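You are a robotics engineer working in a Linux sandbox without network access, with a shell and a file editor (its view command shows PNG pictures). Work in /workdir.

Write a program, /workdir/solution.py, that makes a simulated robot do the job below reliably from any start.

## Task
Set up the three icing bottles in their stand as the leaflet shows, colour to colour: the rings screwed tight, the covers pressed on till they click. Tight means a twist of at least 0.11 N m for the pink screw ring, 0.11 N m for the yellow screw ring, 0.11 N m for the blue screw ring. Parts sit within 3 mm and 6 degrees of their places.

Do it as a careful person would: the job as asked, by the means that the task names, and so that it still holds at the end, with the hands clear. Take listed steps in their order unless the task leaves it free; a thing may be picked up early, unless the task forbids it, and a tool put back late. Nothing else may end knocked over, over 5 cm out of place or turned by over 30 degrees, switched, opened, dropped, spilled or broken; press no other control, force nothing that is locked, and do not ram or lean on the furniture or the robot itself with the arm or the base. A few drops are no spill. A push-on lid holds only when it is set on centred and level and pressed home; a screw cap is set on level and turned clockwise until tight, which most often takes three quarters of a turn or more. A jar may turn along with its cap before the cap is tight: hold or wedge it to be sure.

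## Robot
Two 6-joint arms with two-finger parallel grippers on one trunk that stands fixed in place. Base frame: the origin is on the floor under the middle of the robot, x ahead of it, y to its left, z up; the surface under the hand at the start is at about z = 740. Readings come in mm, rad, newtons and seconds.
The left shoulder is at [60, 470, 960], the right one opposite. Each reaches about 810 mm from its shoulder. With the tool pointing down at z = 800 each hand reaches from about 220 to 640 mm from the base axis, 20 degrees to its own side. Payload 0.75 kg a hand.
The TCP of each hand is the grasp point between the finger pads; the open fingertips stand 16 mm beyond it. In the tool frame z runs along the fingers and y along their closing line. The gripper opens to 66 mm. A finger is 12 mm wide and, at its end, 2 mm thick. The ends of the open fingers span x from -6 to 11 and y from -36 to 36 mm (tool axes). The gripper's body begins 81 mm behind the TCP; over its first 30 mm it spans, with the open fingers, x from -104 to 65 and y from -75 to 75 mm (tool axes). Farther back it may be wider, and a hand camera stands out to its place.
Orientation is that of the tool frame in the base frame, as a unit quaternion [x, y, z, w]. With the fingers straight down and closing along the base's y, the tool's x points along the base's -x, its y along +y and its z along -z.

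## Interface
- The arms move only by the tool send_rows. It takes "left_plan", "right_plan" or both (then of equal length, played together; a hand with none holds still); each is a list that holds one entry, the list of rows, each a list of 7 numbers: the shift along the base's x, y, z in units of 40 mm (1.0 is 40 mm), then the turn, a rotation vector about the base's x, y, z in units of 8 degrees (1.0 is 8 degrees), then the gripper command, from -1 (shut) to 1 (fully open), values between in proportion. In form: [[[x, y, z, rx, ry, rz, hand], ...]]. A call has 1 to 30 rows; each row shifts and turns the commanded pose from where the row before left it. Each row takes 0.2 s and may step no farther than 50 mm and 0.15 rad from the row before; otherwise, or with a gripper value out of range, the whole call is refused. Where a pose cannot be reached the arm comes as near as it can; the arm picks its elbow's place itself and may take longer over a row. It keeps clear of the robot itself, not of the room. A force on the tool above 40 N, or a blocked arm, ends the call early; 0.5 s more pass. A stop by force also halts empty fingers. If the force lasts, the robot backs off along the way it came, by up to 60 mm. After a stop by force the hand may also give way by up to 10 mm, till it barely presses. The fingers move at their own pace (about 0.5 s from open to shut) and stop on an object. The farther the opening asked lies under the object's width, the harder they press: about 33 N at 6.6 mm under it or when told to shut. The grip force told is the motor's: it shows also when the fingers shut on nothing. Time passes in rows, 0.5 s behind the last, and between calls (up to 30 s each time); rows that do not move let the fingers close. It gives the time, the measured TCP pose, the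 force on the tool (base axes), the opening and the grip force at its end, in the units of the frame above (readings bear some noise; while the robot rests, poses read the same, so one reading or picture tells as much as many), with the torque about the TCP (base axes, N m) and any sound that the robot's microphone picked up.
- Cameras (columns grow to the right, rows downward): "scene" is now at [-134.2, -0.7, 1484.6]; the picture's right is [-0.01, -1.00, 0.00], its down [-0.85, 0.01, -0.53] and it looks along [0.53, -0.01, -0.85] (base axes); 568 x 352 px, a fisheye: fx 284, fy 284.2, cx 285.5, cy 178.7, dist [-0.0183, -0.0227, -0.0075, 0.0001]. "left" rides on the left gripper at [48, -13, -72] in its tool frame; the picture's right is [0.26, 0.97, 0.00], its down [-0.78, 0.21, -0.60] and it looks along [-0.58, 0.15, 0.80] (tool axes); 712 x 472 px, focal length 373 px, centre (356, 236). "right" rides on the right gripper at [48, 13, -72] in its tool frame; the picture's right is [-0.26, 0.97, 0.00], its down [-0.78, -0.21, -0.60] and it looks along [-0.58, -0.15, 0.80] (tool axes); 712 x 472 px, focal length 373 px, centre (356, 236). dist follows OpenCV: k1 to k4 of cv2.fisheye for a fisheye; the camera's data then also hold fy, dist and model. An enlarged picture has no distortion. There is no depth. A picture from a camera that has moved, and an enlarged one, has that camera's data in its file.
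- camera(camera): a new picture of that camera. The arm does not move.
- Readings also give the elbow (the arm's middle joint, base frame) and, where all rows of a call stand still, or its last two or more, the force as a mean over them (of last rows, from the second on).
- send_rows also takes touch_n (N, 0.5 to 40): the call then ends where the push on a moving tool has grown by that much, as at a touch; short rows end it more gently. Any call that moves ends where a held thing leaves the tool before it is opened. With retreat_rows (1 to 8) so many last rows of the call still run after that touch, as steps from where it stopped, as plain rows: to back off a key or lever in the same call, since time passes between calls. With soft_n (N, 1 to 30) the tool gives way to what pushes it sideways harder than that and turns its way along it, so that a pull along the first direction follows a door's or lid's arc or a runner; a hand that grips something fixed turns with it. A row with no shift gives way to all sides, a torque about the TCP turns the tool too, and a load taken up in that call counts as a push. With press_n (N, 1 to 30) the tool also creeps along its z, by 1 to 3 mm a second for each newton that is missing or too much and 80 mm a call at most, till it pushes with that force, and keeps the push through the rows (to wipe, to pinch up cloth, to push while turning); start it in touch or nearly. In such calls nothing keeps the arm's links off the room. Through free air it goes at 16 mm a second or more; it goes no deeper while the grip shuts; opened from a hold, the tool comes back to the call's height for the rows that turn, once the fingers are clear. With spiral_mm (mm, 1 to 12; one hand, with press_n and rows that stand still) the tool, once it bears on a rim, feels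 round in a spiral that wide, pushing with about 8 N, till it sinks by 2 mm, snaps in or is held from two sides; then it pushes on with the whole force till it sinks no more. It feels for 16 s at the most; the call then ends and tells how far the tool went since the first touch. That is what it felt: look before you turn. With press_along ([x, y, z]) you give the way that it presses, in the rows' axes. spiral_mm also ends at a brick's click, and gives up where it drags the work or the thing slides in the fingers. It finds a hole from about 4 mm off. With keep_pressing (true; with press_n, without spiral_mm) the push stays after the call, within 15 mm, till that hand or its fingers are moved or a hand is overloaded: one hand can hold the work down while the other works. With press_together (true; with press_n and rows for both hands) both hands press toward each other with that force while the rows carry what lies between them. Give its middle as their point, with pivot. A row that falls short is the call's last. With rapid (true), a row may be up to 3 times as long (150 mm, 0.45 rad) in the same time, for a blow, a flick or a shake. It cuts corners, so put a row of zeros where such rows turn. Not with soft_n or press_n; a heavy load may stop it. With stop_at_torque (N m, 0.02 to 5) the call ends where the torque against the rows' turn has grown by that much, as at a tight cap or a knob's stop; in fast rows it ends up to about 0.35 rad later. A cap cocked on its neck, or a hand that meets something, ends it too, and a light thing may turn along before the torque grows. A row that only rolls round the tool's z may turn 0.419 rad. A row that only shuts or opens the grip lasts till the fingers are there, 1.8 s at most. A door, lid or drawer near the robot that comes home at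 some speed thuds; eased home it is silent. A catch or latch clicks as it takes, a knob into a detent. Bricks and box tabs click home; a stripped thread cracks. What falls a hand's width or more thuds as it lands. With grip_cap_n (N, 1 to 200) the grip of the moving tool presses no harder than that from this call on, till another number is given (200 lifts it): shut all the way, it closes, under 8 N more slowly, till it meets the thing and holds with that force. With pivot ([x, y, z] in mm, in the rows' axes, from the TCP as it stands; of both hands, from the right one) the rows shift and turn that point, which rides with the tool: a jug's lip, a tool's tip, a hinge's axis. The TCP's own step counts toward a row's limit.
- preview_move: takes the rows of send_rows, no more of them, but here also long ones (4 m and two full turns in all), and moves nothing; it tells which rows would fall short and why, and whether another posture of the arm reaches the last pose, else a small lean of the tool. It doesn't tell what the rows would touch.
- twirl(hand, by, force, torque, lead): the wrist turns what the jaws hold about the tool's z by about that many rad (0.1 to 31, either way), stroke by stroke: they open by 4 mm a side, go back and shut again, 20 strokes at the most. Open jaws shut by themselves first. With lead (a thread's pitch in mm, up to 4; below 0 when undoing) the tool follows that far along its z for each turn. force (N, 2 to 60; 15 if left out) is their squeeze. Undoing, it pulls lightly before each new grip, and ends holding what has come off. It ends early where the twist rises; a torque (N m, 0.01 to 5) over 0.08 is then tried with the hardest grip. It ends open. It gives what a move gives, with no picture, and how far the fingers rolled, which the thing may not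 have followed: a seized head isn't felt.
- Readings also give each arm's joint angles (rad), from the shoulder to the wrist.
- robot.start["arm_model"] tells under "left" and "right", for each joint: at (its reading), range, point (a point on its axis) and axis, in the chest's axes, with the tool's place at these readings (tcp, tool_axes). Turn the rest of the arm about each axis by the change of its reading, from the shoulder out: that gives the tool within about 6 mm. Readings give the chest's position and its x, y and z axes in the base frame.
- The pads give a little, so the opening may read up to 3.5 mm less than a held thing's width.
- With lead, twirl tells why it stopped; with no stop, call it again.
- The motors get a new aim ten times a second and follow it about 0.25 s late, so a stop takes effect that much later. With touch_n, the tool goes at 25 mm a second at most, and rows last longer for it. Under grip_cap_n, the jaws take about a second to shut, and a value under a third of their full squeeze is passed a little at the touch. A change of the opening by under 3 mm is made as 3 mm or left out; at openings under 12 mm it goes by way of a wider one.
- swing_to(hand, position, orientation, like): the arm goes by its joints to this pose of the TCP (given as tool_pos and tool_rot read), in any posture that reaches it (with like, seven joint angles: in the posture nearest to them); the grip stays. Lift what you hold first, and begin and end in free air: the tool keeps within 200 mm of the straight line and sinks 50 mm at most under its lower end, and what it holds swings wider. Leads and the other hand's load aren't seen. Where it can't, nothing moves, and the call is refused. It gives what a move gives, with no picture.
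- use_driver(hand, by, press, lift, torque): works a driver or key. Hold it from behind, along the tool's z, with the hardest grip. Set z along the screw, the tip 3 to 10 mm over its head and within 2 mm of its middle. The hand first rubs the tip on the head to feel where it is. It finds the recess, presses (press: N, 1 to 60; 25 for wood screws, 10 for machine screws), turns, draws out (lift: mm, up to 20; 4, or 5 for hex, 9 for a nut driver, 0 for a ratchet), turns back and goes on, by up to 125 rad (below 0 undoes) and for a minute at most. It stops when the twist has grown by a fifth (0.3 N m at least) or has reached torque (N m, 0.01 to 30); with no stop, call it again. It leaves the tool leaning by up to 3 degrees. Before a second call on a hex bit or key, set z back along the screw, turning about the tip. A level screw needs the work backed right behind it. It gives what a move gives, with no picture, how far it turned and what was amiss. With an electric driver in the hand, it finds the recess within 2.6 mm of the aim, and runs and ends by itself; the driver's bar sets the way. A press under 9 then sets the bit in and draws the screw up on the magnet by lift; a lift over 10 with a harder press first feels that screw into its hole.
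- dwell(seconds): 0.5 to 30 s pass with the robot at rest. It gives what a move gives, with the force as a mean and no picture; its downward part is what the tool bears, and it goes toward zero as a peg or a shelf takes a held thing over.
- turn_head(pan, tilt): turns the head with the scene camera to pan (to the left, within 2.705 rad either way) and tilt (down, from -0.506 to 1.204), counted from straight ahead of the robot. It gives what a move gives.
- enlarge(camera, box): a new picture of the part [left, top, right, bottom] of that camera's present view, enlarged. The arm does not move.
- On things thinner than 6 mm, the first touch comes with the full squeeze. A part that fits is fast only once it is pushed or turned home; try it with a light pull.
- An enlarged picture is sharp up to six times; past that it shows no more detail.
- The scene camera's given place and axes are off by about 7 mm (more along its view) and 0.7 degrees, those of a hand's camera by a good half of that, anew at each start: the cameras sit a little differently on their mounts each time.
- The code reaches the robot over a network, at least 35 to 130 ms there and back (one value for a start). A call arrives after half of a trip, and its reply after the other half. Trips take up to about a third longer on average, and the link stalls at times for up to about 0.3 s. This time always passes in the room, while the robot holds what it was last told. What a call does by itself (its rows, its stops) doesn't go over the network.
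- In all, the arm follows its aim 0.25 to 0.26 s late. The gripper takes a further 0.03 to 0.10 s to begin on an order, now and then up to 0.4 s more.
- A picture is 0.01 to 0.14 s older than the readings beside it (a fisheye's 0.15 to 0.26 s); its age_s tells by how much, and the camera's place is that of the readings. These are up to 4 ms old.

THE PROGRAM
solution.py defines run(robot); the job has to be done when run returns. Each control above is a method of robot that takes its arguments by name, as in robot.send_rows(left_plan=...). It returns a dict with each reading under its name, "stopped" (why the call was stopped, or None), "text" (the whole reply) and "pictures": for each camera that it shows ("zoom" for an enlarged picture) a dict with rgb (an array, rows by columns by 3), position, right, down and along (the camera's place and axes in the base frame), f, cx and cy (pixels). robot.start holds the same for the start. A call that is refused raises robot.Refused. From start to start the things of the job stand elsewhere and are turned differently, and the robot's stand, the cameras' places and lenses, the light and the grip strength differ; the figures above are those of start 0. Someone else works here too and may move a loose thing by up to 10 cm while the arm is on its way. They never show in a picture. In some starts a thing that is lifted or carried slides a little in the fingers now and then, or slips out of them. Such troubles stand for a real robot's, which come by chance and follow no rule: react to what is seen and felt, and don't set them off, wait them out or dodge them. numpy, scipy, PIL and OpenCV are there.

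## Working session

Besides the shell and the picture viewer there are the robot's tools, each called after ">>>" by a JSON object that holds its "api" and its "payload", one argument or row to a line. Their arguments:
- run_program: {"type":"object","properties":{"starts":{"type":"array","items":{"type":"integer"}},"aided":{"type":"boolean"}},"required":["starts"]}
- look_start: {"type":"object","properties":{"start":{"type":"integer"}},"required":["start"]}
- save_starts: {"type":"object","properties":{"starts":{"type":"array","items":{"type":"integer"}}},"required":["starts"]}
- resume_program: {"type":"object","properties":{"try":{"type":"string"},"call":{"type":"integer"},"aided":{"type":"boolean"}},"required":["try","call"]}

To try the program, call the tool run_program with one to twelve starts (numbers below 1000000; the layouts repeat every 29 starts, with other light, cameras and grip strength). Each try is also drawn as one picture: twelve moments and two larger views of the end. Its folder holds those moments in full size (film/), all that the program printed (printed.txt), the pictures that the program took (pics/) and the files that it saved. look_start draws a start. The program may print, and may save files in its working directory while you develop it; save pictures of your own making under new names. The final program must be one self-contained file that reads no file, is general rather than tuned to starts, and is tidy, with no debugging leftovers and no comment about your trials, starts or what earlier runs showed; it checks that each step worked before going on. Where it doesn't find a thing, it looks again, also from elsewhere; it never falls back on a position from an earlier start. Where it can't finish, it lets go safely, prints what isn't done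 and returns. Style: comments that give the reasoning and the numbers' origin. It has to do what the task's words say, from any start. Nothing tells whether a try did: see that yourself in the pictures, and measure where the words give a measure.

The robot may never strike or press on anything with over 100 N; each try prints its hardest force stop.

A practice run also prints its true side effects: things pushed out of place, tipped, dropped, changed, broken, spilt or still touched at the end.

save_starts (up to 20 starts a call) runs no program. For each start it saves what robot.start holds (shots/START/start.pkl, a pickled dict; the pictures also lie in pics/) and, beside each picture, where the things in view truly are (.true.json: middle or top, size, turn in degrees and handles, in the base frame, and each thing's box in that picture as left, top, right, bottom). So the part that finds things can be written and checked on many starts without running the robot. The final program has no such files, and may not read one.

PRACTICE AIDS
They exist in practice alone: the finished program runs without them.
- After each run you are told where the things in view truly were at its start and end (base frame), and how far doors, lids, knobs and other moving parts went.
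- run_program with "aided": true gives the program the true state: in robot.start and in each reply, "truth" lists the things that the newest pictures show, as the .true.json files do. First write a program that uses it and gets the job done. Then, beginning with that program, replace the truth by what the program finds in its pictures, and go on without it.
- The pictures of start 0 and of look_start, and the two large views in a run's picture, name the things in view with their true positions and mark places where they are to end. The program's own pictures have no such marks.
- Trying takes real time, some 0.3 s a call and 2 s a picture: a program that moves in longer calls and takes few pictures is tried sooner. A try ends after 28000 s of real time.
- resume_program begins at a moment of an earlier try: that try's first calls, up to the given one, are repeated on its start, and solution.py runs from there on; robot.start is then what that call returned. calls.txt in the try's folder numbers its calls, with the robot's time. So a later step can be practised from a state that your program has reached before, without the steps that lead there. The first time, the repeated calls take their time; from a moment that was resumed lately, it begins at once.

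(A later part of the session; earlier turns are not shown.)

```bash
cd /workdir && ls && wc -l src/*.py dev/*.py && cat mk.sh && cat src/p0*.py 2>/dev/null; cat src/p1_geom.py
```

```text
__pycache__
dev
mk.sh
pics
runs
shots
solution.py
src
start0
tmp
  168 src/p1_geom.py
  218 src/p2_view.py
  154 src/p3_things.py
  303 src/p4_arm.py
  241 src/p5_world.py
  218 src/p6_hands.py
   36 dev/base.py
   24 dev/base2.py
   81 dev/dbg.py
   18 dev/dyn.py
   32 dev/e2.py
   24 dev/e3.py
   27 dev/e4.py
   17 dev/e5.py
   11 dev/e6.py
   24 dev/e7.py
   26 dev/e8.py
   15 dev/e9.py
    7 dev/ed.py
   35 dev/f1.py
    5 dev/g1.py
   19 dev/g2.py
   16 dev/g3.py
   25 dev/kin.py
   21 dev/off.py
   16 dev/setup.py
   52 dev/shapes.py
   19 dev/viz.py
 1852 total
#!/bin/sh
# builds a development solution.py: sources + hooks + the given experiment files
cat src/p[0-9]*.py dev/dbg.py "$@" > solution.py && python3 -m py_compile solution.py
import itertools

import cv2
import numpy as np
from scipy.spatial.transform import Rotation

UP = np.array([0.0, 0.0, 1.0])


# ---------------------------------------------------------------- frames
# A pose is a 4 x 4 matrix in mm. A "step" is six numbers: a shift, then a
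# rotation vector about the pose's own origin.

def frame(rotation=None, position=(0, 0, 0)):
    pose = np.eye(4)
    pose[:3, :3] = np.eye(3) if rotation is None else rotation
    pose[:3, 3] = position
    return pose


def turn(vector):
    return cv2.Rodrigues(np.asarray(vector, float))[0]


def turn_vector(rotation):
    return Rotation.from_matrix(rotation).as_rotvec()


def upright(position, yaw=0.0):
    return frame(turn(UP * yaw), position)


def yaw_of(pose):
    return np.arctan2(pose[1, 0], pose[0, 0])


def lean_of(pose):
    return np.arccos(np.clip(pose[2, 2], -1, 1))


def wrap(angle, period=2 * np.pi):
    return (angle + period / 2) % period - period / 2


def inverse(pose):
    return frame(pose[:3, :3].T, -pose[:3, :3].T @ pose[:3, 3])


def apply(pose, points):
    return np.asarray(points, float) @ pose[:3, :3].T + pose[:3, 3]


def stepped(pose, step):
    return frame(turn(step[3:]) @ pose[:3, :3], pose[:3, 3] + step[:3])


def shifted(pose, shift):
    return frame(pose[:3, :3], pose[:3, 3] + shift)


def step_between(start, end):
    return np.r_[end[:3, 3] - start[:3, 3], turn_vector(end[:3, :3] @ start[:3, :3].T)]


def carry(origin, point):
    """The matrix that restates a step about the origin as a step about the point."""
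    matrix = np.eye(6)
    matrix[:3, 3:] = np.cross(np.eye(3), np.asarray(point) - origin).T
    return matrix


def both(rotation):
    """The matrix that turns both halves of a step."""
    return np.kron(np.eye(2), rotation)


def variances(spread):
    return np.diag(np.square(np.asarray(spread, float)))


def unit(vectors):
    return vectors / np.maximum(np.linalg.norm(vectors, axis=-1, keepdims=True), 1e-9)


# ---------------------------------------------------------------- shapes

class Shape:
    """A solid stacked from level sections, and the lines that it shows.

    A level is (z, radius) for a circle, or (z, radius, half_x, half_y) for a
    rectangle grown by that radius. `creases` numbers the levels whose rim
    shows even inside the outline; `marks` are further lines on level faces,
    each (x, y, *level).
    """
    CORNERS = 48

    def __init__(self, levels, creases=(), marks=(), spacing=1.5):
        self.levels = np.array([tuple(level) + (0,) * (4 - len(level)) for level in levels], float)
        self.height = self.levels[-1, 0]
        self.radius = np.max(self.levels[:, 1] + np.hypot(self.levels[:, 2], self.levels[:, 3]))
        self.mesh = np.array([self.section(*level) for level in self.levels])
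        ahead = np.roll(self.mesh, -1, axis=1)
        walls = unit(np.cross(ahead[:-1] - self.mesh[:-1] + ahead[1:] - self.mesh[1:],
                              self.mesh[1:] - self.mesh[:-1] + ahead[1:] - ahead[:-1]))
        flat = np.tile(UP, (self.CORNERS, 1))
        faces = np.concatenate([[-flat], walls, [flat]])
        edges = []      # start, end, the normals of the two faces that meet there, always shown
        for i, ring in enumerate(self.mesh):
            convex = np.all(faces[i + 1][:, 2] >= faces[i][:, 2] - 1e-6)
            if convex or i in creases:
                edges.append((ring, ahead[i], faces[i], faces[i + 1], i in creases))
        for i, wall in enumerate(walls):
            edges.append((self.mesh[i], self.mesh[i + 1], wall, np.roll(wall, 1, axis=0), False))
        for x, y, *level in marks:
            ring = self.section(*level) + (x, y, 0)
            edges.append((ring, np.roll(ring, -1, axis=0), flat, flat, True))
        rows = []
        for starts, ends, first, second, shown in edges:
            for a, b, n1, n2 in zip(starts, ends, first, second):
                length = np.linalg.norm(b - a)
                count = max(1, round(length / spacing))
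                for k in range(count if length > 0.3 else 0):
                    rows.append(np.r_[a + (b - a) * (k + 0.5) / count, (b - a) / length, n1, n2,
                                      shown, length / count])
        rows = np.array(rows)
        self.points, self.tangents, self.first, self.second = np.split(rows[:, :12], 4, axis=1)
        self.shown, self.lengths = rows[:, 12] > 0, rows[:, 13]
        self.marked = np.all(self.first == self.second, axis=1) & self.shown

    def section(self, z, radius, half_x=0.0, half_y=0.0):
        angle = (np.arange(self.CORNERS) + 0.5) * 2 * np.pi / self.CORNERS
        cos, sin = np.cos(angle), np.sin(angle)
        return np.c_[half_x * np.sign(cos) + radius * cos, half_y * np.sign(sin) + radius * sin,
                     np.full(self.CORNERS, z)]

    def holds(self, points, margin=0.0):
        """Which of these points (own frame) lie in the solid grown by the margin."""
        z = points[..., 2]
        radius, half_x, half_y = (np.interp(z, self.levels[:, 0], self.levels[:, k]) for k in (1, 2, 3))
        x, y = np.abs(points[..., 0]) - half_x, np.abs(points[..., 1]) - half_y
        out = np.hypot(np.maximum(x, 0), np.maximum(y, 0)) + np.minimum(np.maximum(x, y), 0) - radius
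        return (out < margin) & (z > -margin) & (z < self.height + margin)

    def lines_seen_from(self, eye):
        """The samples on the outline and on open creases, for an eye in the own frame."""
        sight = eye - self.points
        first = np.einsum('ij,ij->i', sight, self.first) > 0
        second = np.einsum('ij,ij->i', sight, self.second) > 0
        index = np.flatnonzero((first != second) | (self.shown & first))
        reach = np.geomspace(0.6, self.height + self.radius, 24)
        rays = self.points[index, None] + unit(sight[index])[:, None] * reach[:, None]
        rays[..., 2] += 1.5 * self.marked[index, None]      # a mark may lie a little sunk
        return index[~self.holds(rays, -0.12).any(axis=1)]

    def face_seen_from(self, eye):
        """Points on the side that faces an eye (own frame), well inside the outline."""
        if self.height < self.radius / 2:       # a flat thing shows its top
            rim = self.points[(self.points[:, 2] > self.height - 0.01) & ~self.marked]
            return rim[::1 + len(rim) // 40] * (0.88, 0.88, 1)
        towards = np.arctan2(eye[1], eye[0])
        points = []
        for z in np.linspace(0.15, 0.8, 5) * self.height:
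            ring = self.section(z, *(np.interp(z, self.levels[:, 0], self.levels[:, k]) for k in (1, 2, 3)))
            for aside in (-0.6, 0, 0.6):
                way = np.array([np.cos(towards + aside), np.sin(towards + aside), 0])
                points.append(UP * z + 0.85 * np.max(ring @ way) * way)
        return np.array(points)
```

```bash
cd /workdir && cat src/p2_view.py src/p3_things.py
```

```text
# ---------------------------------------------------------------- pictures

def given_eye(picture):
    """The camera's pose as the robot tells it: x right, y down, z along the view."""
    axes = np.array([picture['right'], picture['down'], picture['along']]).T
    return frame(Rotation.from_matrix(axes).as_matrix(), picture['position'])


def stitched(zooms, f):
    """Enlargements from one standpoint, joined into one picture of focal length f."""
    axes = given_eye(zooms[0])[:3, :3]
    warps, corners = [], []
    for zoom in zooms:
        lens = np.array([[zoom['f'], 0, zoom['cx'] - 0.5], [0, zoom['f'], zoom['cy'] - 0.5], [0, 0, 1]])
        warps.append(np.diag([f, f, 1.0]) @ axes.T @ given_eye(zoom)[:3, :3] @ np.linalg.inv(lens))
        box = np.array([[0, 0], [1, 0], [0, 1], [1, 1.0]]) * zoom['rgb'].shape[1::-1]
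        corners.extend(cv2.perspectiveTransform(box[None], warps[-1])[0])
    left, top = np.floor(np.min(corners, axis=0))
    width, height = (np.max(corners, axis=0) - (left, top)).astype(int)
    rgb = np.full((height, width, 3), np.median(zooms[0]['rgb']), np.uint8)
    for zoom, warp in zip(zooms, warps):
        cv2.warpPerspective(zoom['rgb'], np.array([[1, 0, -left], [0, 1, -top], [0, 0, 1]]) @ warp,
                            (width, height), rgb, cv2.INTER_LINEAR, cv2.BORDER_TRANSPARENT)
    return dict(zooms[0], rgb=rgb, f=f, cx=0.5 - left, cy=0.5 - top)


def sampled(image, pixels):
    """The image's values at pixels of any array shape."""
    flat = pixels.reshape(-1, 2).astype(np.float32)
    block = np.pad(flat, ((0, -len(flat) % 1024), (0, 0))).reshape(-1, 1024, 2)
    values = cv2.remap(image, block, None, cv2.INTER_LINEAR).reshape((-1,) + image.shape[2:])
    return values[:len(flat)].reshape(pixels.shape[:-1] + image.shape[2:])


class Fit:
    """A shape matched to a picture."""

    def __init__(self, pose, support, length, information):
        self.pose = pose
        self.support = support          # share of the visible lines that lie on an edge
        self.length = length            # mm of line in view
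        self.information = information  # inverse covariance of a step, from the picture alone


class View:
    """One undistorted picture, with the pose of its camera and its colour edges."""

    def __init__(self, picture, eye, grey=None):
        self.rgb = np.ascontiguousarray(picture['rgb'])
        self.size = np.array(self.rgb.shape[1::-1])
        self.f = picture['f']
        self.centre = np.array([picture['cx'], picture['cy']]) - 0.5
        self.eye = eye
        self.grey = grey                                      # how the bare table looks
        self.free = np.ones(self.rgb.shape[:2], np.uint8)     # 0 where fingers hide the view
        # Taken relative to its surroundings, an edge counts the same in any
        # light and colour cast. Changes of colour weigh more than changes of
        # brightness, which shadows also make.
        opponent = np.array([[0.33, 0.33, 0.33], [1.2, -1.2, 0], [0.5, 0.5, -1]], np.float32)
        self.smooth = cv2.GaussianBlur(self.rgb.astype(np.float32), (0, 0), 0.9)
        surroundings = cv2.blur(self.smooth, (25, 25)) + 0.35 * float(np.median(self.rgb[::3, ::3]))
        self.slopes = [cv2.transform(cv2.Scharr(self.smooth, cv2.CV_32F, dx, 1 - dx, scale=1 / 32) / surroundings,
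                                     opponent) for dx in (1, 0)]
        self.grain = max(float(np.median(np.linalg.norm(self.slopes[0][::3, ::3], axis=2))), 0.002)
        self.edge_maps = {}

    def project(self, points):
        local = apply(inverse(self.eye), points)
        return self.centre + self.f * local[..., :2] / np.maximum(local[..., 2:], 1.0)

    def scale_at(self, point):
        """Pixels per mm."""
        return self.f / max(apply(inverse(self.eye), point)[2], 30.0)

    def is_open(self, pixels):
        """Which pixels lie in the picture and not on a finger."""
        inside = np.all((pixels > 2) & (pixels < self.size - 3), axis=-1)
        at = np.clip(np.rint(pixels), 0, self.size - 1).astype(int)
        return inside & (self.free[at[..., 1], at[..., 0]] > 0)

    def sees(self, points, others=()):
        """Which points show in the picture, given other things as (shape, pose)."""
        eye = self.eye[:3, 3]
        seen = self.is_open(self.project(points)) & ((points - eye) @ self.eye[:3, 2] > 20)
        for shape, pose in others:
            middle = apply(pose, UP * shape.height / 2)
            size = np.hypot(shape.radius, shape.height / 2) + 1
            ways = unit(eye - points)
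            nearest = np.sum((middle - points) * ways, axis=1)
            close = seen & (np.linalg.norm(points + nearest[:, None] * ways - middle, axis=1) < size)
            if close.any():
                reach = np.maximum(nearest[close, None] + np.linspace(-size, size, 48), 1.0)
                rays = apply(inverse(pose), points[close, None] + ways[close, None] * reach[..., None])
                seen[close] = ~shape.holds(rays, np.where(reach > 5, 0.8, -0.1)).any(axis=1)
        return seen

    def lines(self, shape, pose, others=()):
        """The shape's visible line samples: points, pixels, normals in the picture, lengths."""
        index = shape.lines_seen_from(apply(inverse(pose), self.eye[:3, 3]))
        index = index[self.sees(apply(pose, shape.points[index]), others)]
        points = apply(pose, shape.points[index])
        pixels = self.project(points)
        along = self.project(points + 0.05 * shape.tangents[index] @ pose[:3, :3].T) - pixels
        return points, pixels, unit(along)[:, ::-1] * (1, -1), shape.lengths[index]

    def face(self, shape, pose, others=()):
        points = apply(pose, shape.face_seen_from(apply(inverse(pose), self.eye[:3, 3])))
        return points[self.sees(points, others)]

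    def likeness(self, paint, points):
        """How well the picture's colour at each point matches the paint, from 0 to 1."""
        logs = np.log((sampled(self.smooth, self.project(points)) + 3) / (self.grey + 3))
        colours = logs @ np.array([[1 / 3, 1 / 3, 1 / 3], [1, -1, 0], [0, 1, -1]]).T
        low, high = np.array(paint).T
        outside = np.maximum(np.maximum(low - colours, colours - high), 0) / (0.25, 0.05, 0.07)
        return np.exp(-0.5 * np.sum(outside ** 2, axis=-1))

    def paint_share(self, paint, shape, pose, others=()):
        """How much of the side in view has this paint; a half if the side is hidden."""
        points = self.face(shape, pose, others)
        return self.likeness(paint, points).mean() if len(points) > 2 else 0.5

    def edge_strength(self, pixels, normals):
        """The colour slope across each line less half that along it, in units of the grain.

        `pixels` holds a row of trial places for each of the normals.
        """
        dx, dy = (sampled(slope, pixels) for slope in self.slopes)
        nx, ny = (normals[:, k, None, None].astype(np.float32) for k in (0, 1))
        across = np.linalg.norm(dx * nx + dy * ny, axis=2)
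        along = np.linalg.norm(dx * ny - dy * nx, axis=2)
        return np.maximum(across - 0.5 * along, 0) / self.grain * self.is_open(pixels)

    def edge_near(self, pixels, reach):
        """How clear an edge lies within `reach` pixels of each place, from 0 to 1."""
        if reach not in self.edge_maps:
            square = sum(np.einsum('ijk,ijk->ij', slope, slope) for slope in self.slopes) / self.grain ** 2
            self.edge_maps[reach] = cv2.dilate(square / (square + 50), np.ones((2 * reach + 1,) * 2))
        return sampled(self.edge_maps[reach], pixels)

    def nearest_edges(self, pixels, normals, width):
        """For each line sample: how far along its normal the edge lies, and how clear it is."""
        offsets = np.linspace(-2.5 * width, 2.5 * width, 31)
        strength = self.edge_strength(pixels[:, None] + normals[:, None] * offsets[:, None], normals)
        before, peak, after = strength[:, :-2], strength[:, 1:-1], strength[:, 2:]
        merit = ((peak >= before) & (peak > after)) * peak / (peak + 8) \
            * np.exp(-0.5 * (offsets[1:-1] / width) ** 2)
        row, best = np.arange(len(pixels)), merit.argmax(axis=1)
        before, peak, after = before[row, best], peak[row, best], after[row, best]
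        fine = np.clip(0.5 * (after - before) / np.maximum(2 * peak - before - after, 1e-6), -1, 1)
        clear = peak ** 2 / (peak ** 2 + 9) * (merit[row, best] > 0)
        return offsets[best + 1] + fine * (offsets[1] - offsets[0]), clear

    def pixel_shift(self, points, normals, origin):
        """How far each sample moves along its normal for a step about the origin."""
        local = apply(inverse(self.eye), points)
        depth = local[:, 2:]
        pull = np.c_[normals, -np.sum(normals * local[:, :2], axis=1, keepdims=True) / depth] \
            * self.f / depth @ self.eye[:3, :3].T
        return np.c_[pull, np.cross(points - origin, pull)]

    def candidates(self, shape, paint, pose, reach, count):
        """Level shifts of the pose, up to `reach` mm along x and y, with the paint inside and edges around."""
        eye = apply(inverse(pose), self.eye[:3, 3])
        face = apply(pose, shape.face_seen_from(eye))
        outline = apply(pose, shape.points[shape.lines_seen_from(eye)])
        outline = outline[np.linspace(0, len(outline) - 1, 24).astype(int)]
        xs, ys = (np.arange(-r, r + 1, 3.0) for r in np.broadcast_to(reach, 2))
        shifts = np.stack(np.meshgrid(xs, ys, [0.0], indexing='ij'), axis=-1)[:, :, 0]
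        score = self.likeness(paint, face[len(face) // 2] + shifts)
        likely = score > 0.05
        places = shifts[likely][:, None]
        if not len(places):
            return []
        slack = int(np.ceil(1.5 * self.scale_at(pose[:3, 3])))
        score[~likely] = 0
        score[likely] = self.likeness(paint, face + places).mean(axis=1) \
            * self.edge_near(self.project(outline + places), slack).mean(axis=1)
        peaks = (score >= cv2.dilate(score, np.ones((5, 5)))) & (score > 0.15)
        best = np.argsort(-score[peaks])[:count]
        return [shifted(pose, shift) for shift in shifts[peaks][best]]

    def search(self, shape, pose, reach, axes=np.eye(3)[:2], others=()):
        """The pose, shifted up to `reach` mm along two axes, whose lines meet the most edges."""
        points, pixels, normals, lengths = self.lines(shape, pose, others)
        if len(points) < 10:
            return pose
        few = slice(None, None, 1 + len(points) // 130)
        pitch = 1.8 / self.scale_at(points.mean(axis=0))
        ticks = np.linspace(-reach, reach, min(2 * int(reach / pitch) + 3, 61))
        shifts = np.array(list(itertools.product(ticks, ticks))) @ axes
        strength = self.edge_strength(self.project(points[few, None] + shifts), normals[few])
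        score = lengths[few] @ (strength ** 2 / (strength ** 2 + 16))
        score *= 1 - 0.1 * np.sum(shifts ** 2, axis=1) / reach ** 2
        return shifted(pose, shifts[score.argmax()])

    def fit(self, shape, pose, covariance, others=(), width=4.0):
        """Draws the shape's lines onto the nearest edges, by a step of about this covariance."""
        prior, stiffness = pose, np.linalg.inv(covariance)
        for width in np.geomspace(width, 1.2, 8):
            points, pixels, normals, lengths = self.lines(shape, pose, others)
            if len(points) < 8:
                return Fit(pose, 0.0, 0.0, np.zeros((6, 6)))
            miss, clear = self.nearest_edges(pixels, normals, width)
            rows = self.pixel_shift(points, normals, pose[:3, 3])
            away = step_between(pose, prior)
            step = np.zeros(6)
            for _ in range(3):
                # Neighbouring samples err together: about 4 mm of line count
                # as one reading that is good to half a pixel.
                weight = lengths * clear / (1 + ((miss - rows @ step) / (0.6 * width)) ** 2) ** 2
                information = rows.T @ (rows * weight[:, None])
                step = np.linalg.solve(information + stiffness, rows.T @ (weight * miss) + stiffness @ away)
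            pose = stepped(pose, step)
        support = lengths @ (clear * (np.abs(miss - rows @ step) < 1.5)) / lengths.sum()
        return Fit(pose, support, lengths.sum(), information)


# ---------------------------------------------------------------- the things of the job
# Sizes are in mm and were measured on enlarged pictures of the parts.

TABLE = 740.0           # the task's height of the table
BOARD = TABLE + 14      # the top of the two boards that the parts are laid out on
COLOURS = ('pink', 'yellow', 'blue')
NOZZLE_OF = {'pink': 'silver', 'yellow': 'gold', 'blue': 'black'}       # the leaflet's step 4
POCKET_X = {'pink': -80.0, 'yellow': 0.0, 'blue': 80.0}     # along the stand, as its dots show
DOT_Y = -38.5


def rounded_box(half_x, half_y, height, radius):
    x, y = half_x - radius, half_y - radius
    return [(0, 0.1, x, y), (0.3 * radius, 0.7 * radius, x, y), (radius, radius, x, y),
            (height - radius, radius, x, y), (height - 0.3 * radius, 0.7 * radius, x, y), (height, 0.1, x, y)]


def nozzle(shoulder, at_28, tip, creases=()):
    return Shape([(0, 11), (0.8, 11), (0.81, 9.2), (shoulder, 9.1), (28, at_28), (34, tip)], creases, spacing=1)


STAND = Shape(rounded_box(125, 54.8, 40, 2.6), spacing=3,
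              marks=[(x, DOT_Y, 40.3, 8) for x in POCKET_X.values()]
              + [(x, 0, 39, 0.1, 18.9, 18.9) for x in POCKET_X.values()])
DOT = Shape([(0, 8), (0.3, 8)])
BOTTLE = Shape(rounded_box(18, 18, 64.3, 4.3) + [(64.31, 13.3), (68.3, 11.75), (80.5, 11.75), (82, 11.2)],
               creases=[9], marks=[(0, 0, 81, 7.9)], spacing=2)
COUPLER = Shape([(0, 7.2), (10, 7.7), (10.01, 11.57), (13, 11.57), (13.01, 7.6), (19, 7.5), (24, 6.22)],
                creases=[3], marks=[(0, 0, 24, 4.87)], spacing=1)
NOZZLES = {'silver': nozzle(11, 3.8, 1.9, creases=[2]), 'gold': nozzle(12, 5.8, 3.9), 'black': nozzle(12.4, 7.1, 5.4)}
RING = Shape([(0, 16.2), (3, 16.4), (16.8, 16.4), (18.9, 15.4), (18.91, 11.8), (24.4, 11.8), (25.2, 11.1)],
             marks=[(0, 0, 25.2, 9.8)])
COVER = Shape([(0, 15), (32, 15), (36, 13.3)], creases=[2])

# A paint is a box of colours relative to the bare table, in natural logarithms:
# brightness, red over green, green over blue. Lit and shaded sides both fit in.
PLASTIC = {'pink': ((-0.7, 0.3), (0.42, 0.7), (-0.28, -0.05)),
           'yellow': ((-1.0, 0.0), (0.1, 0.29), (1.0, 2.3)),
           'blue': ((-1.0, 0.0), (-0.75, -0.2), (-0.62, -0.35))}
PALE = {'pink': ((-0.5, 0.3), (0.26, 0.46), (-0.15, 0.02)),
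        'yellow': ((-0.5, 0.3), (0.06, 0.19), (0.48, 0.8)),
        'blue': ((-0.6, 0.2), (-0.33, -0.12), (-0.28, -0.1))}
METAL = {'silver': ((-0.7, 0.1), (0.0, 0.24), (0.0, 0.33)),
         'gold': ((-1.5, -0.5), (0.2, 0.55), (1.0, 2.8)),
         'black': ((-3.0, -1.4), (-0.1, 0.4), (-0.1, 0.55))}
WHITE = ((-0.3, 0.5), (-0.02, 0.11), (-0.02, 0.14))
WALNUT = ((-1.5, -0.4), (0.2, 0.45), (0.12, 0.45))


class Placed:
    """A pose that the belief may correct."""

    def __init__(self, pose=None):
        self.pose = pose

    def correct(self, step):
        self.pose = stepped(self.pose, step)


class Thing(Placed):
    """A part of the set. Its pose is that of the middle of its underside.

    The pose is in the frame of the holder: the arm that grips it, the part
    that it has been set on, or None for a thing that stands loose.
    """

    def __init__(self, name, shape, paint, waist=None, levels=(BOARD, TABLE)):
        super().__init__()
        self.name, self.shape, self.paint = name, shape, paint
        self.waist = waist          # the height at which the fingers take it
        self.levels = levels        # the heights at which it may stand loose
        self.round = not shape.levels[:, 2].any()
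        self.holder = None

    def place(self):
        return self.pose if self.holder is None else self.holder.place() @ self.pose

    def links(self, point):
        """How its own errors and those of its holders shift the point."""
        own = carry(self.place()[:3, 3], point)
        if self.holder is None:
            return [(self, own)]
        return [(self, own @ both(self.holder.place()[:3, :3]))] + self.holder.links(point)

    def in_hand(self):
        return isinstance(self.holder, Arm)

    def middle(self):
        return apply(self.place(), UP * self.shape.height / 2)

    def top(self):
        return apply(self.place(), UP * self.shape.height)[2]

    def width(self):
        levels = self.shape.levels
        return 2 * np.interp(self.waist, levels[:, 0], levels[:, 1] + levels[:, 3])


class Seat:
    """Where a part belongs on another."""

    def __init__(self, base, position, entry):
        self.base, self.pose = base, upright(position)
        self.entry = entry      # how far above the seat the two first have to fit

    def place(self):
        return self.base.place() @ self.pose


class Belief:
    """How unsure the poses and the calibration are, and how their errors go together.

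    This is a Kalman filter. Each member has six errors. A measurement is
    described by links: pairs of a member and the matrix that takes its errors
    to the measured step.
    """

    def __init__(self):
        self.slots = {}
        self.covariance = np.zeros((0, 0))

    def fade(self, member, keep, spread):
        """Keeps a share of what is known of the member and adds new doubt."""
        if member not in self.slots:
            self.slots[member] = slice(len(self.covariance), len(self.covariance) + 6)
            self.covariance = np.pad(self.covariance, (0, 6))
        slot = self.slots[member]
        self.covariance[slot] *= keep
        self.covariance[:, slot] *= keep
        self.covariance[slot, slot] += variances(spread)

    def rows(self, links):
        rows = np.zeros((6, len(self.covariance)))
        for member, matrix in links:
            rows[:, self.slots[member]] += matrix
        return rows

    def doubt(self, links):
        rows = self.rows(links)
        return rows @ self.covariance @ rows.T

    def weight(self, links, information):
        """The inverse covariance of a measured step; the information may be singular."""
        return information @ np.linalg.inv(np.eye(6) + self.doubt(links) @ information)

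    def learn(self, links, miss, information):
        shared = self.covariance @ self.rows(links).T
        gain = shared @ self.weight(links, information)
        self.covariance -= gain @ shared.T
        self.covariance = (self.covariance + self.covariance.T) / 2
        for member, slot in self.slots.items():
            member.correct(gain[slot] @ miss)
```

```bash
cd /workdir && cat src/p4_arm.py
```

```text
# ---------------------------------------------------------------- the arms

OPEN = 66.0     # mm, the widest opening of the fingers


class Trouble(Exception):
    """A step did not go as planned."""


def pointing(azimuth, tilt):
    """Tool axes with the fingers down, leaning ahead by tilt, closing level and across the azimuth."""
    return turn(UP * azimuth) @ turn((0, -tilt, 0)) @ np.diag([-1.0, 1.0, -1.0])


class Chain:
    """The geometry of one arm."""
    JOINTS = [0, 1, 3, 4, 5, 6]     # the third reading belongs to no joint
    REACH = 598.0                   # shoulder to wrist; stretched out it is 606
    LEAST_BEND = 0.45               # a straighter wrist makes the forearm spin

    def __init__(self, start, hand):
        model = start['arm_model'][hand]
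        chest = frame(np.array(start['chest axes']).T, start['chest position'])
        self.rest, self.limits, points, axes = (np.array(model[key])[self.JOINTS]
                                                for key in ('at', 'range', 'point', 'axis'))
        self.points, self.axes = apply(chest, points), unit(axes @ chest[:3, :3].T)
        self.tool = chest @ frame(Rotation.from_matrix(np.array(model['tool_axes']).T).as_matrix(), model['tcp'])
        self.shoulder = self.points[1]
        self.wrist = apply(inverse(self.tool), self.points[4])

    def forward(self, joints):
        """The tool's pose, and a point and the direction of each joint's axis."""
        rotation, shift, points, axes = np.eye(3), np.zeros(3), [], []
        for point, axis, angle in zip(self.points, self.axes, joints - self.rest):
            points.append(rotation @ point + shift)
            axes.append(rotation @ axis)
            rotation = rotation @ turn(axis * angle)
            shift = points[-1] - rotation @ point
        return frame(rotation, shift) @ self.tool, np.array(points), np.array(axes)

    def pose(self, joints):
        return self.forward(joints)[0]

    def jacobian(self, joints, point):
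        """The step about the point for a radian of each joint."""
        _, points, axes = self.forward(joints)
        return np.vstack([np.cross(axes, point - points).T, axes.T])

    def solve(self, pose, joints):
        """The joint angles for a pose, in the posture of the given ones."""
        weights = np.array([1, 1, 1, 200, 200, 200.0])
        for _ in range(40):
            reached, points, axes = self.forward(joints)
            miss = step_between(reached, pose) * weights
            if np.abs(miss).max() < 0.01:
                break
            rows = np.vstack([np.cross(axes, reached[:3, 3] - points).T, axes.T]) * weights[:, None]
            step = np.linalg.solve(rows.T @ rows + np.eye(6), rows.T @ miss)
            joints = joints + step * min(1, 0.3 / np.abs(step).max())
        return joints

    def stretch(self, pose):
        return np.linalg.norm(apply(pose, self.wrist) - self.shoulder)

    def bearing(self, point):
        return np.arctan2(point[1] - self.shoulder[1], point[0] - self.shoulder[0])

    def posture(self, pose):
        """Joint angles for the pose with the elbow up and the wrist bent down, or None."""
        if not 200 < self.stretch(pose) < self.REACH:
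            return None
        guess = np.array([self.rest[0], 0.5, 1.2, 0, 1.2, 0])
        guess[0] += self.axes[0, 2] * wrap(self.bearing(apply(pose, self.wrist)) - self.bearing(self.points[4]))
        guess[5] = turn_vector(self.pose(guess)[:3, :3].T @ pose[:3, :3]) @ self.tool[:3, :3].T @ self.axes[5]
        joints = self.solve(pose, guess)
        fits = np.abs(step_between(self.pose(joints), pose)).max() < 0.02 and joints[4] > self.LEAST_BEND \
            and np.all((joints > self.limits[:, 0] + 0.1) & (joints < self.limits[:, 1] - 0.1))
        return joints if fits else None


class Fingers:
    """The two wedge fingers in the tool frame, as measured in the hand pictures.

    Corners are (x, distance outward from the opening, z).
    """
    TIP = [(8.1, 0, 16), (8.1, 1.8, 16), (-1.6, 0, 16), (-1.6, 1.8, 16)]
    WEDGE = TIP + [(20.5, 6.2, -48), (20.5, 30, -48), (-23.6, 6.2, -48), (-23.6, 30, -48)]
    KNUCKLE = [(x, y, z) for x, z in ((17, -26), (27, -33), (31, -42), (31, -60), (0, -60)) for y in (4.5, 42)]
    EDGES = [((8.1, 1.8, 16), (14.25, 14.9, -14)), ((8.1, -0.05, 16), (-1.6, -0.05, 16)),
             ((-1.6, -0.05, 16), (-17.4, 4.3, -30))]

    def __init__(self, opening):
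        self.opening = opening
        shares = np.linspace(0.12, 0.88, 12)[:, None]
        ends = [pair for edge in self.EDGES for pair in self.sides(edge)]
        self.points = np.vstack([a + (b - a) * shares for a, b in ends])
        self.tangents = np.repeat([unit(b - a) for a, b in ends], len(shares), axis=0)
        self.lengths = np.repeat([np.linalg.norm(b - a) / 15 for a, b in ends], len(shares))

    def sides(self, corners):
        return [(np.array(corners) + (0, self.opening / 2, 0)) * (1, side, 1) for side in (1, -1)]

    def lines_seen_from(self, eye):
        """From 40 mm of opening on, the hand's camera sees all these edges."""
        return np.arange(len(self.points))

    def hide(self, view, tool):
        for corners in self.sides(self.WEDGE) + self.sides(self.KNUCKLE):
            hull = cv2.convexHull(np.rint(view.project(apply(tool, corners))).astype(np.int32))
            cv2.fillConvexPoly(view.free, hull, 0)
        view.free = cv2.erode(view.free, np.ones((7, 7)))


class Angles:
    """Six joint errors that the belief may correct."""

    def __init__(self):
        self.value = np.zeros(6)

    def correct(self, step):
        self.value = self.value + step


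class Arm:
    """One arm with its camera. All poses here are true ones: the readings' errors are taken out.

    Friction holds each joint a little behind its aim, to the one side or the
    other. The rows add this slack, so the arm stops where it is meant to.
    """
    SLACK = np.array([3, 21, 6, 3.5, 3.7, 3.5]) / 1000  # rad, measured on slow moves there and back
    HANGING = SLACK * (0, 1, 1, 0, -1, 0)               # the slack when the aim lies where the tool is
    LEAST = np.array([0.3, 1.2, 0.7, 1.2, 0.7, 3]) / 1000   # rad: smaller moves are left out
    PLAY = np.array([0.7, 0.8, 1, 2, 2, 2]) / 1000      # rad: error that changes from place to place

    def __init__(self, robot, hand, belief):
        self.robot, self.hand, self.belief = robot, hand, belief
        self.chain = Chain(robot.start, hand)
        self.joints = self.chain.rest.copy()
        self.slack = self.HANGING
        self.opening = self.asked_opening = OPEN
        self.reply = robot.start
        self.grey = None
        self.given_mount = inverse(self.chain.tool) @ given_eye(robot.start['pictures'][hand])
        self.offsets, self.play, self.mount = Angles(), Angles(), Placed(self.given_mount)
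        # The task gives 2 to 6 degrees for the tool, most of it in the wrist,
        # and about 4 mm and 0.4 degrees for the camera on its mount.
        belief.fade(self.offsets, 0, np.radians([1, 0.7, 0.7, 2, 1.5, 3.5]))
        belief.fade(self.play, 0, self.PLAY)
        belief.fade(self.mount, 0, [3, 3, 3, 0.005, 0.005, 0.005])

    # ---- where it is

    def true_joints(self):
        return self.joints + self.offsets.value + self.play.value

    def tool(self):
        return self.chain.pose(self.true_joints())

    place = tool

    def eye(self):
        return self.tool() @ self.mount.pose

    def links(self, point):
        """How the joints' errors shift a point that the hand carries."""
        joints = self.chain.jacobian(self.true_joints(), point)
        return [(self.offsets, joints), (self.play, joints)]

    def eye_links(self, point):
        """How the calibration's errors shift what the camera shows at the point."""
        mount = carry(self.eye()[:3, 3], point) @ both(self.tool()[:3, :3])
        return [(member, -matrix) for member, matrix in self.links(point) + [(self.mount, mount)]]

    def call(self, name, **arguments):
        """Calls the robot and takes in the readings."""
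        self.reply = reply = getattr(self.robot, name)(**arguments)
        before = self.joints
        # The position is read to 0.1 mm, the angles only to a milliradian: both are weighed.
        joints = np.array(reply[self.hand + '_joint angles'])[Chain.JOINTS]
        read = frame(Rotation.from_quat(reply[self.hand + '_tool_rot']).as_matrix(), reply[self.hand + '_tool_pos'])
        pose = self.chain.pose(joints)
        weights = 1 / np.array([0.12, 0.12, 0.12, 0.0012, 0.0012, 0.0012])
        rows = self.chain.jacobian(joints, pose[:3, 3]) * weights[:, None]
        self.joints = joints + np.linalg.solve(rows.T @ rows + np.eye(6) / 0.0006 ** 2,
                                               rows.T @ (step_between(pose, read) * weights))
        self.opening = reply[self.hand + '_opening']
        keep = np.exp(-np.linalg.norm(self.joints - before) / 0.3 - 0.03)
        self.play.value = self.play.value * keep
        self.belief.fade(self.play, keep, self.PLAY * np.sqrt(1 - keep ** 2))
        return reply

    def view(self, masked=True):
        picture = self.robot.camera(camera=self.hand)['pictures'][self.hand]
        view = View(picture, self.eye(), self.grey)
        if masked:
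            Fingers(self.opening).hide(view, self.tool())
        return view

    # ---- moving

    def send(self, steps, **options):
        """Sends steps of the aim as rows, split where they are too long for one."""
        rows = []
        for step in steps:
            parts = int(max(np.linalg.norm(step[:3]) / 48, np.linalg.norm(step[3:]) / 0.14)) + 1
            row = np.r_[step[:3] / 40 / parts, np.degrees(step[3:]) / 8 / parts, 2 * self.asked_opening / OPEN - 1]
            rows += [row.tolist()] * parts
        for first in range(0, len(rows), 30):
            reply = self.call('send_rows', **{self.hand + '_plan': [rows[first:first + 30]]}, **options)
            if reply['stopped']:
                self.slack = self.HANGING
                break
        return reply

    def follow(self, path):
        """Goes through a list of true joint angles, one row each."""
        start, errors = self.joints, self.offsets.value + self.play.value
        here, slack, ways, aims = start, self.slack, np.zeros(6), []
        for joints in path:
            moves = np.abs(joints - errors - here) > self.LEAST
            ways = np.where(moves, np.sign(joints - errors - here), ways)
            slack = np.where(moves, ways * self.SLACK, slack)
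            if not aims:    # a jerk would throw the joints anywhere in their slack, so it is taken up gently
                aims = [here + self.slack + (slack - self.slack) * share for share in (0, 0.5, 0.9)]
            here = np.where(moves, joints - errors, here)
            aims.append(here + slack)
        aims[-1:] = [aims[-2] + (aims[-1] - aims[-2]) * share for share in (0.5, 0.85, 1)]
        poses = [self.chain.pose(joints) for joints in aims]
        if self.send([step_between(*pair) for pair in zip(poses, poses[1:])])['stopped']:
            raise Trouble(f'the {self.hand} arm has run into something')
        # A joint that has moved stands about at the edge of its slack; one that
        # has not has taken up the whole change of its aim.
        left = slack + here - self.joints
        moved = np.clip((self.joints - start) * ways / 0.02, 0, 1)
        self.slack = left + moved * (ways * self.SLACK - left)

    def line_to(self, pose, pace, start=None):
        """Joint angles along the straight line to the pose, `pace` mm apart."""
        joints = self.true_joints() if start is None else start
        begin = self.chain.pose(joints)
        step = step_between(begin, pose)
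        count = int(max(np.linalg.norm(step[:3]), 250 * np.linalg.norm(step[3:])) / pace) + 1
        path = []
        for k in range(1, count + 1):
            joints = self.chain.solve(stepped(begin, step * k / count), joints)
            path.append(joints)
        return path

    def slide(self, pose, pace=10.0):
        self.follow(self.line_to(pose, pace))

    def raised(self, pose, height):
        """The pose lifted to the height, drawn in toward the shoulder if the arm is too short for that."""
        pose = shifted(pose, UP * max(height - pose[2, 3], 0))
        inward = unit((self.chain.shoulder - pose[:3, 3]) * (1, 1, 0))
        while self.chain.stretch(pose) > Chain.REACH - 3:
            pose = shifted(pose, 2 * inward)
        return pose

    def travel(self, pose, height):
        """Rises to the height, swings over by the joints and comes down to the pose."""
        path = self.line_to(self.raised(self.tool(), height), 20)
        end = self.chain.posture(pose)
        if end is None:
            raise Trouble(f'the {self.hand} arm does not reach that place')
        over = self.chain.solve(self.raised(pose, height), end)
        count = int(np.max(np.abs(over - path[-1]) / (0.06, 0.06, 0.08, 0.11, 0.11, 0.11))) + 1
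        path += list(np.linspace(path[-1], over, count + 1)[1:])
        self.follow(path + self.line_to(pose, 15, over))

    def home_in(self, point, target):
        """Lowers the point (tool frame) to the target in short steps, steering as it goes.

        While the arm keeps sinking, its joints stay at the edges of their slack and follow small
        changes to within half a millimetre. Only the base joint may have to turn back.
        """
        for _ in range(16):
            place = apply(self.tool(), point)
            miss = target - place
            if miss[2] > -1:
                break
            across = self.chain.jacobian(self.true_joints(), place)[:3, 0]
            swing = miss @ across / (across @ across)
            step = 0.6 * (miss - swing * across) * (1, 1, 0) + UP * max(miss[2], min(miss[2] / 4, -2.5))
            if swing * self.slack[0] > 0:
                step += 0.8 * swing * across
            elif abs(swing) * np.linalg.norm(across) > 0.45:
                take_up = np.sign(swing) * self.SLACK[0] - self.slack[0]
                step += (0.8 * take_up + 0.5 * swing) * across
                self.slack = self.slack + take_up * (np.arange(6) == 0)
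            if self.send([np.r_[step / 3, 0, 0, 0]] * 3)['stopped']:
                raise Trouble(f'the {self.hand} arm has run into something')

    def feel_down(self, depth, force):
        """Sinks straight down by up to `depth` mm, and tells whether a touch of this force ended it."""
        count = min(int(depth) + 1, 30)
        return bool(self.send([np.r_[-UP * depth / count, 0, 0, 0]] * count, touch_n=force)['stopped'])

    def grip(self, opening, **options):
        self.asked_opening = opening
        return self.send([np.zeros(6)], **options)
```

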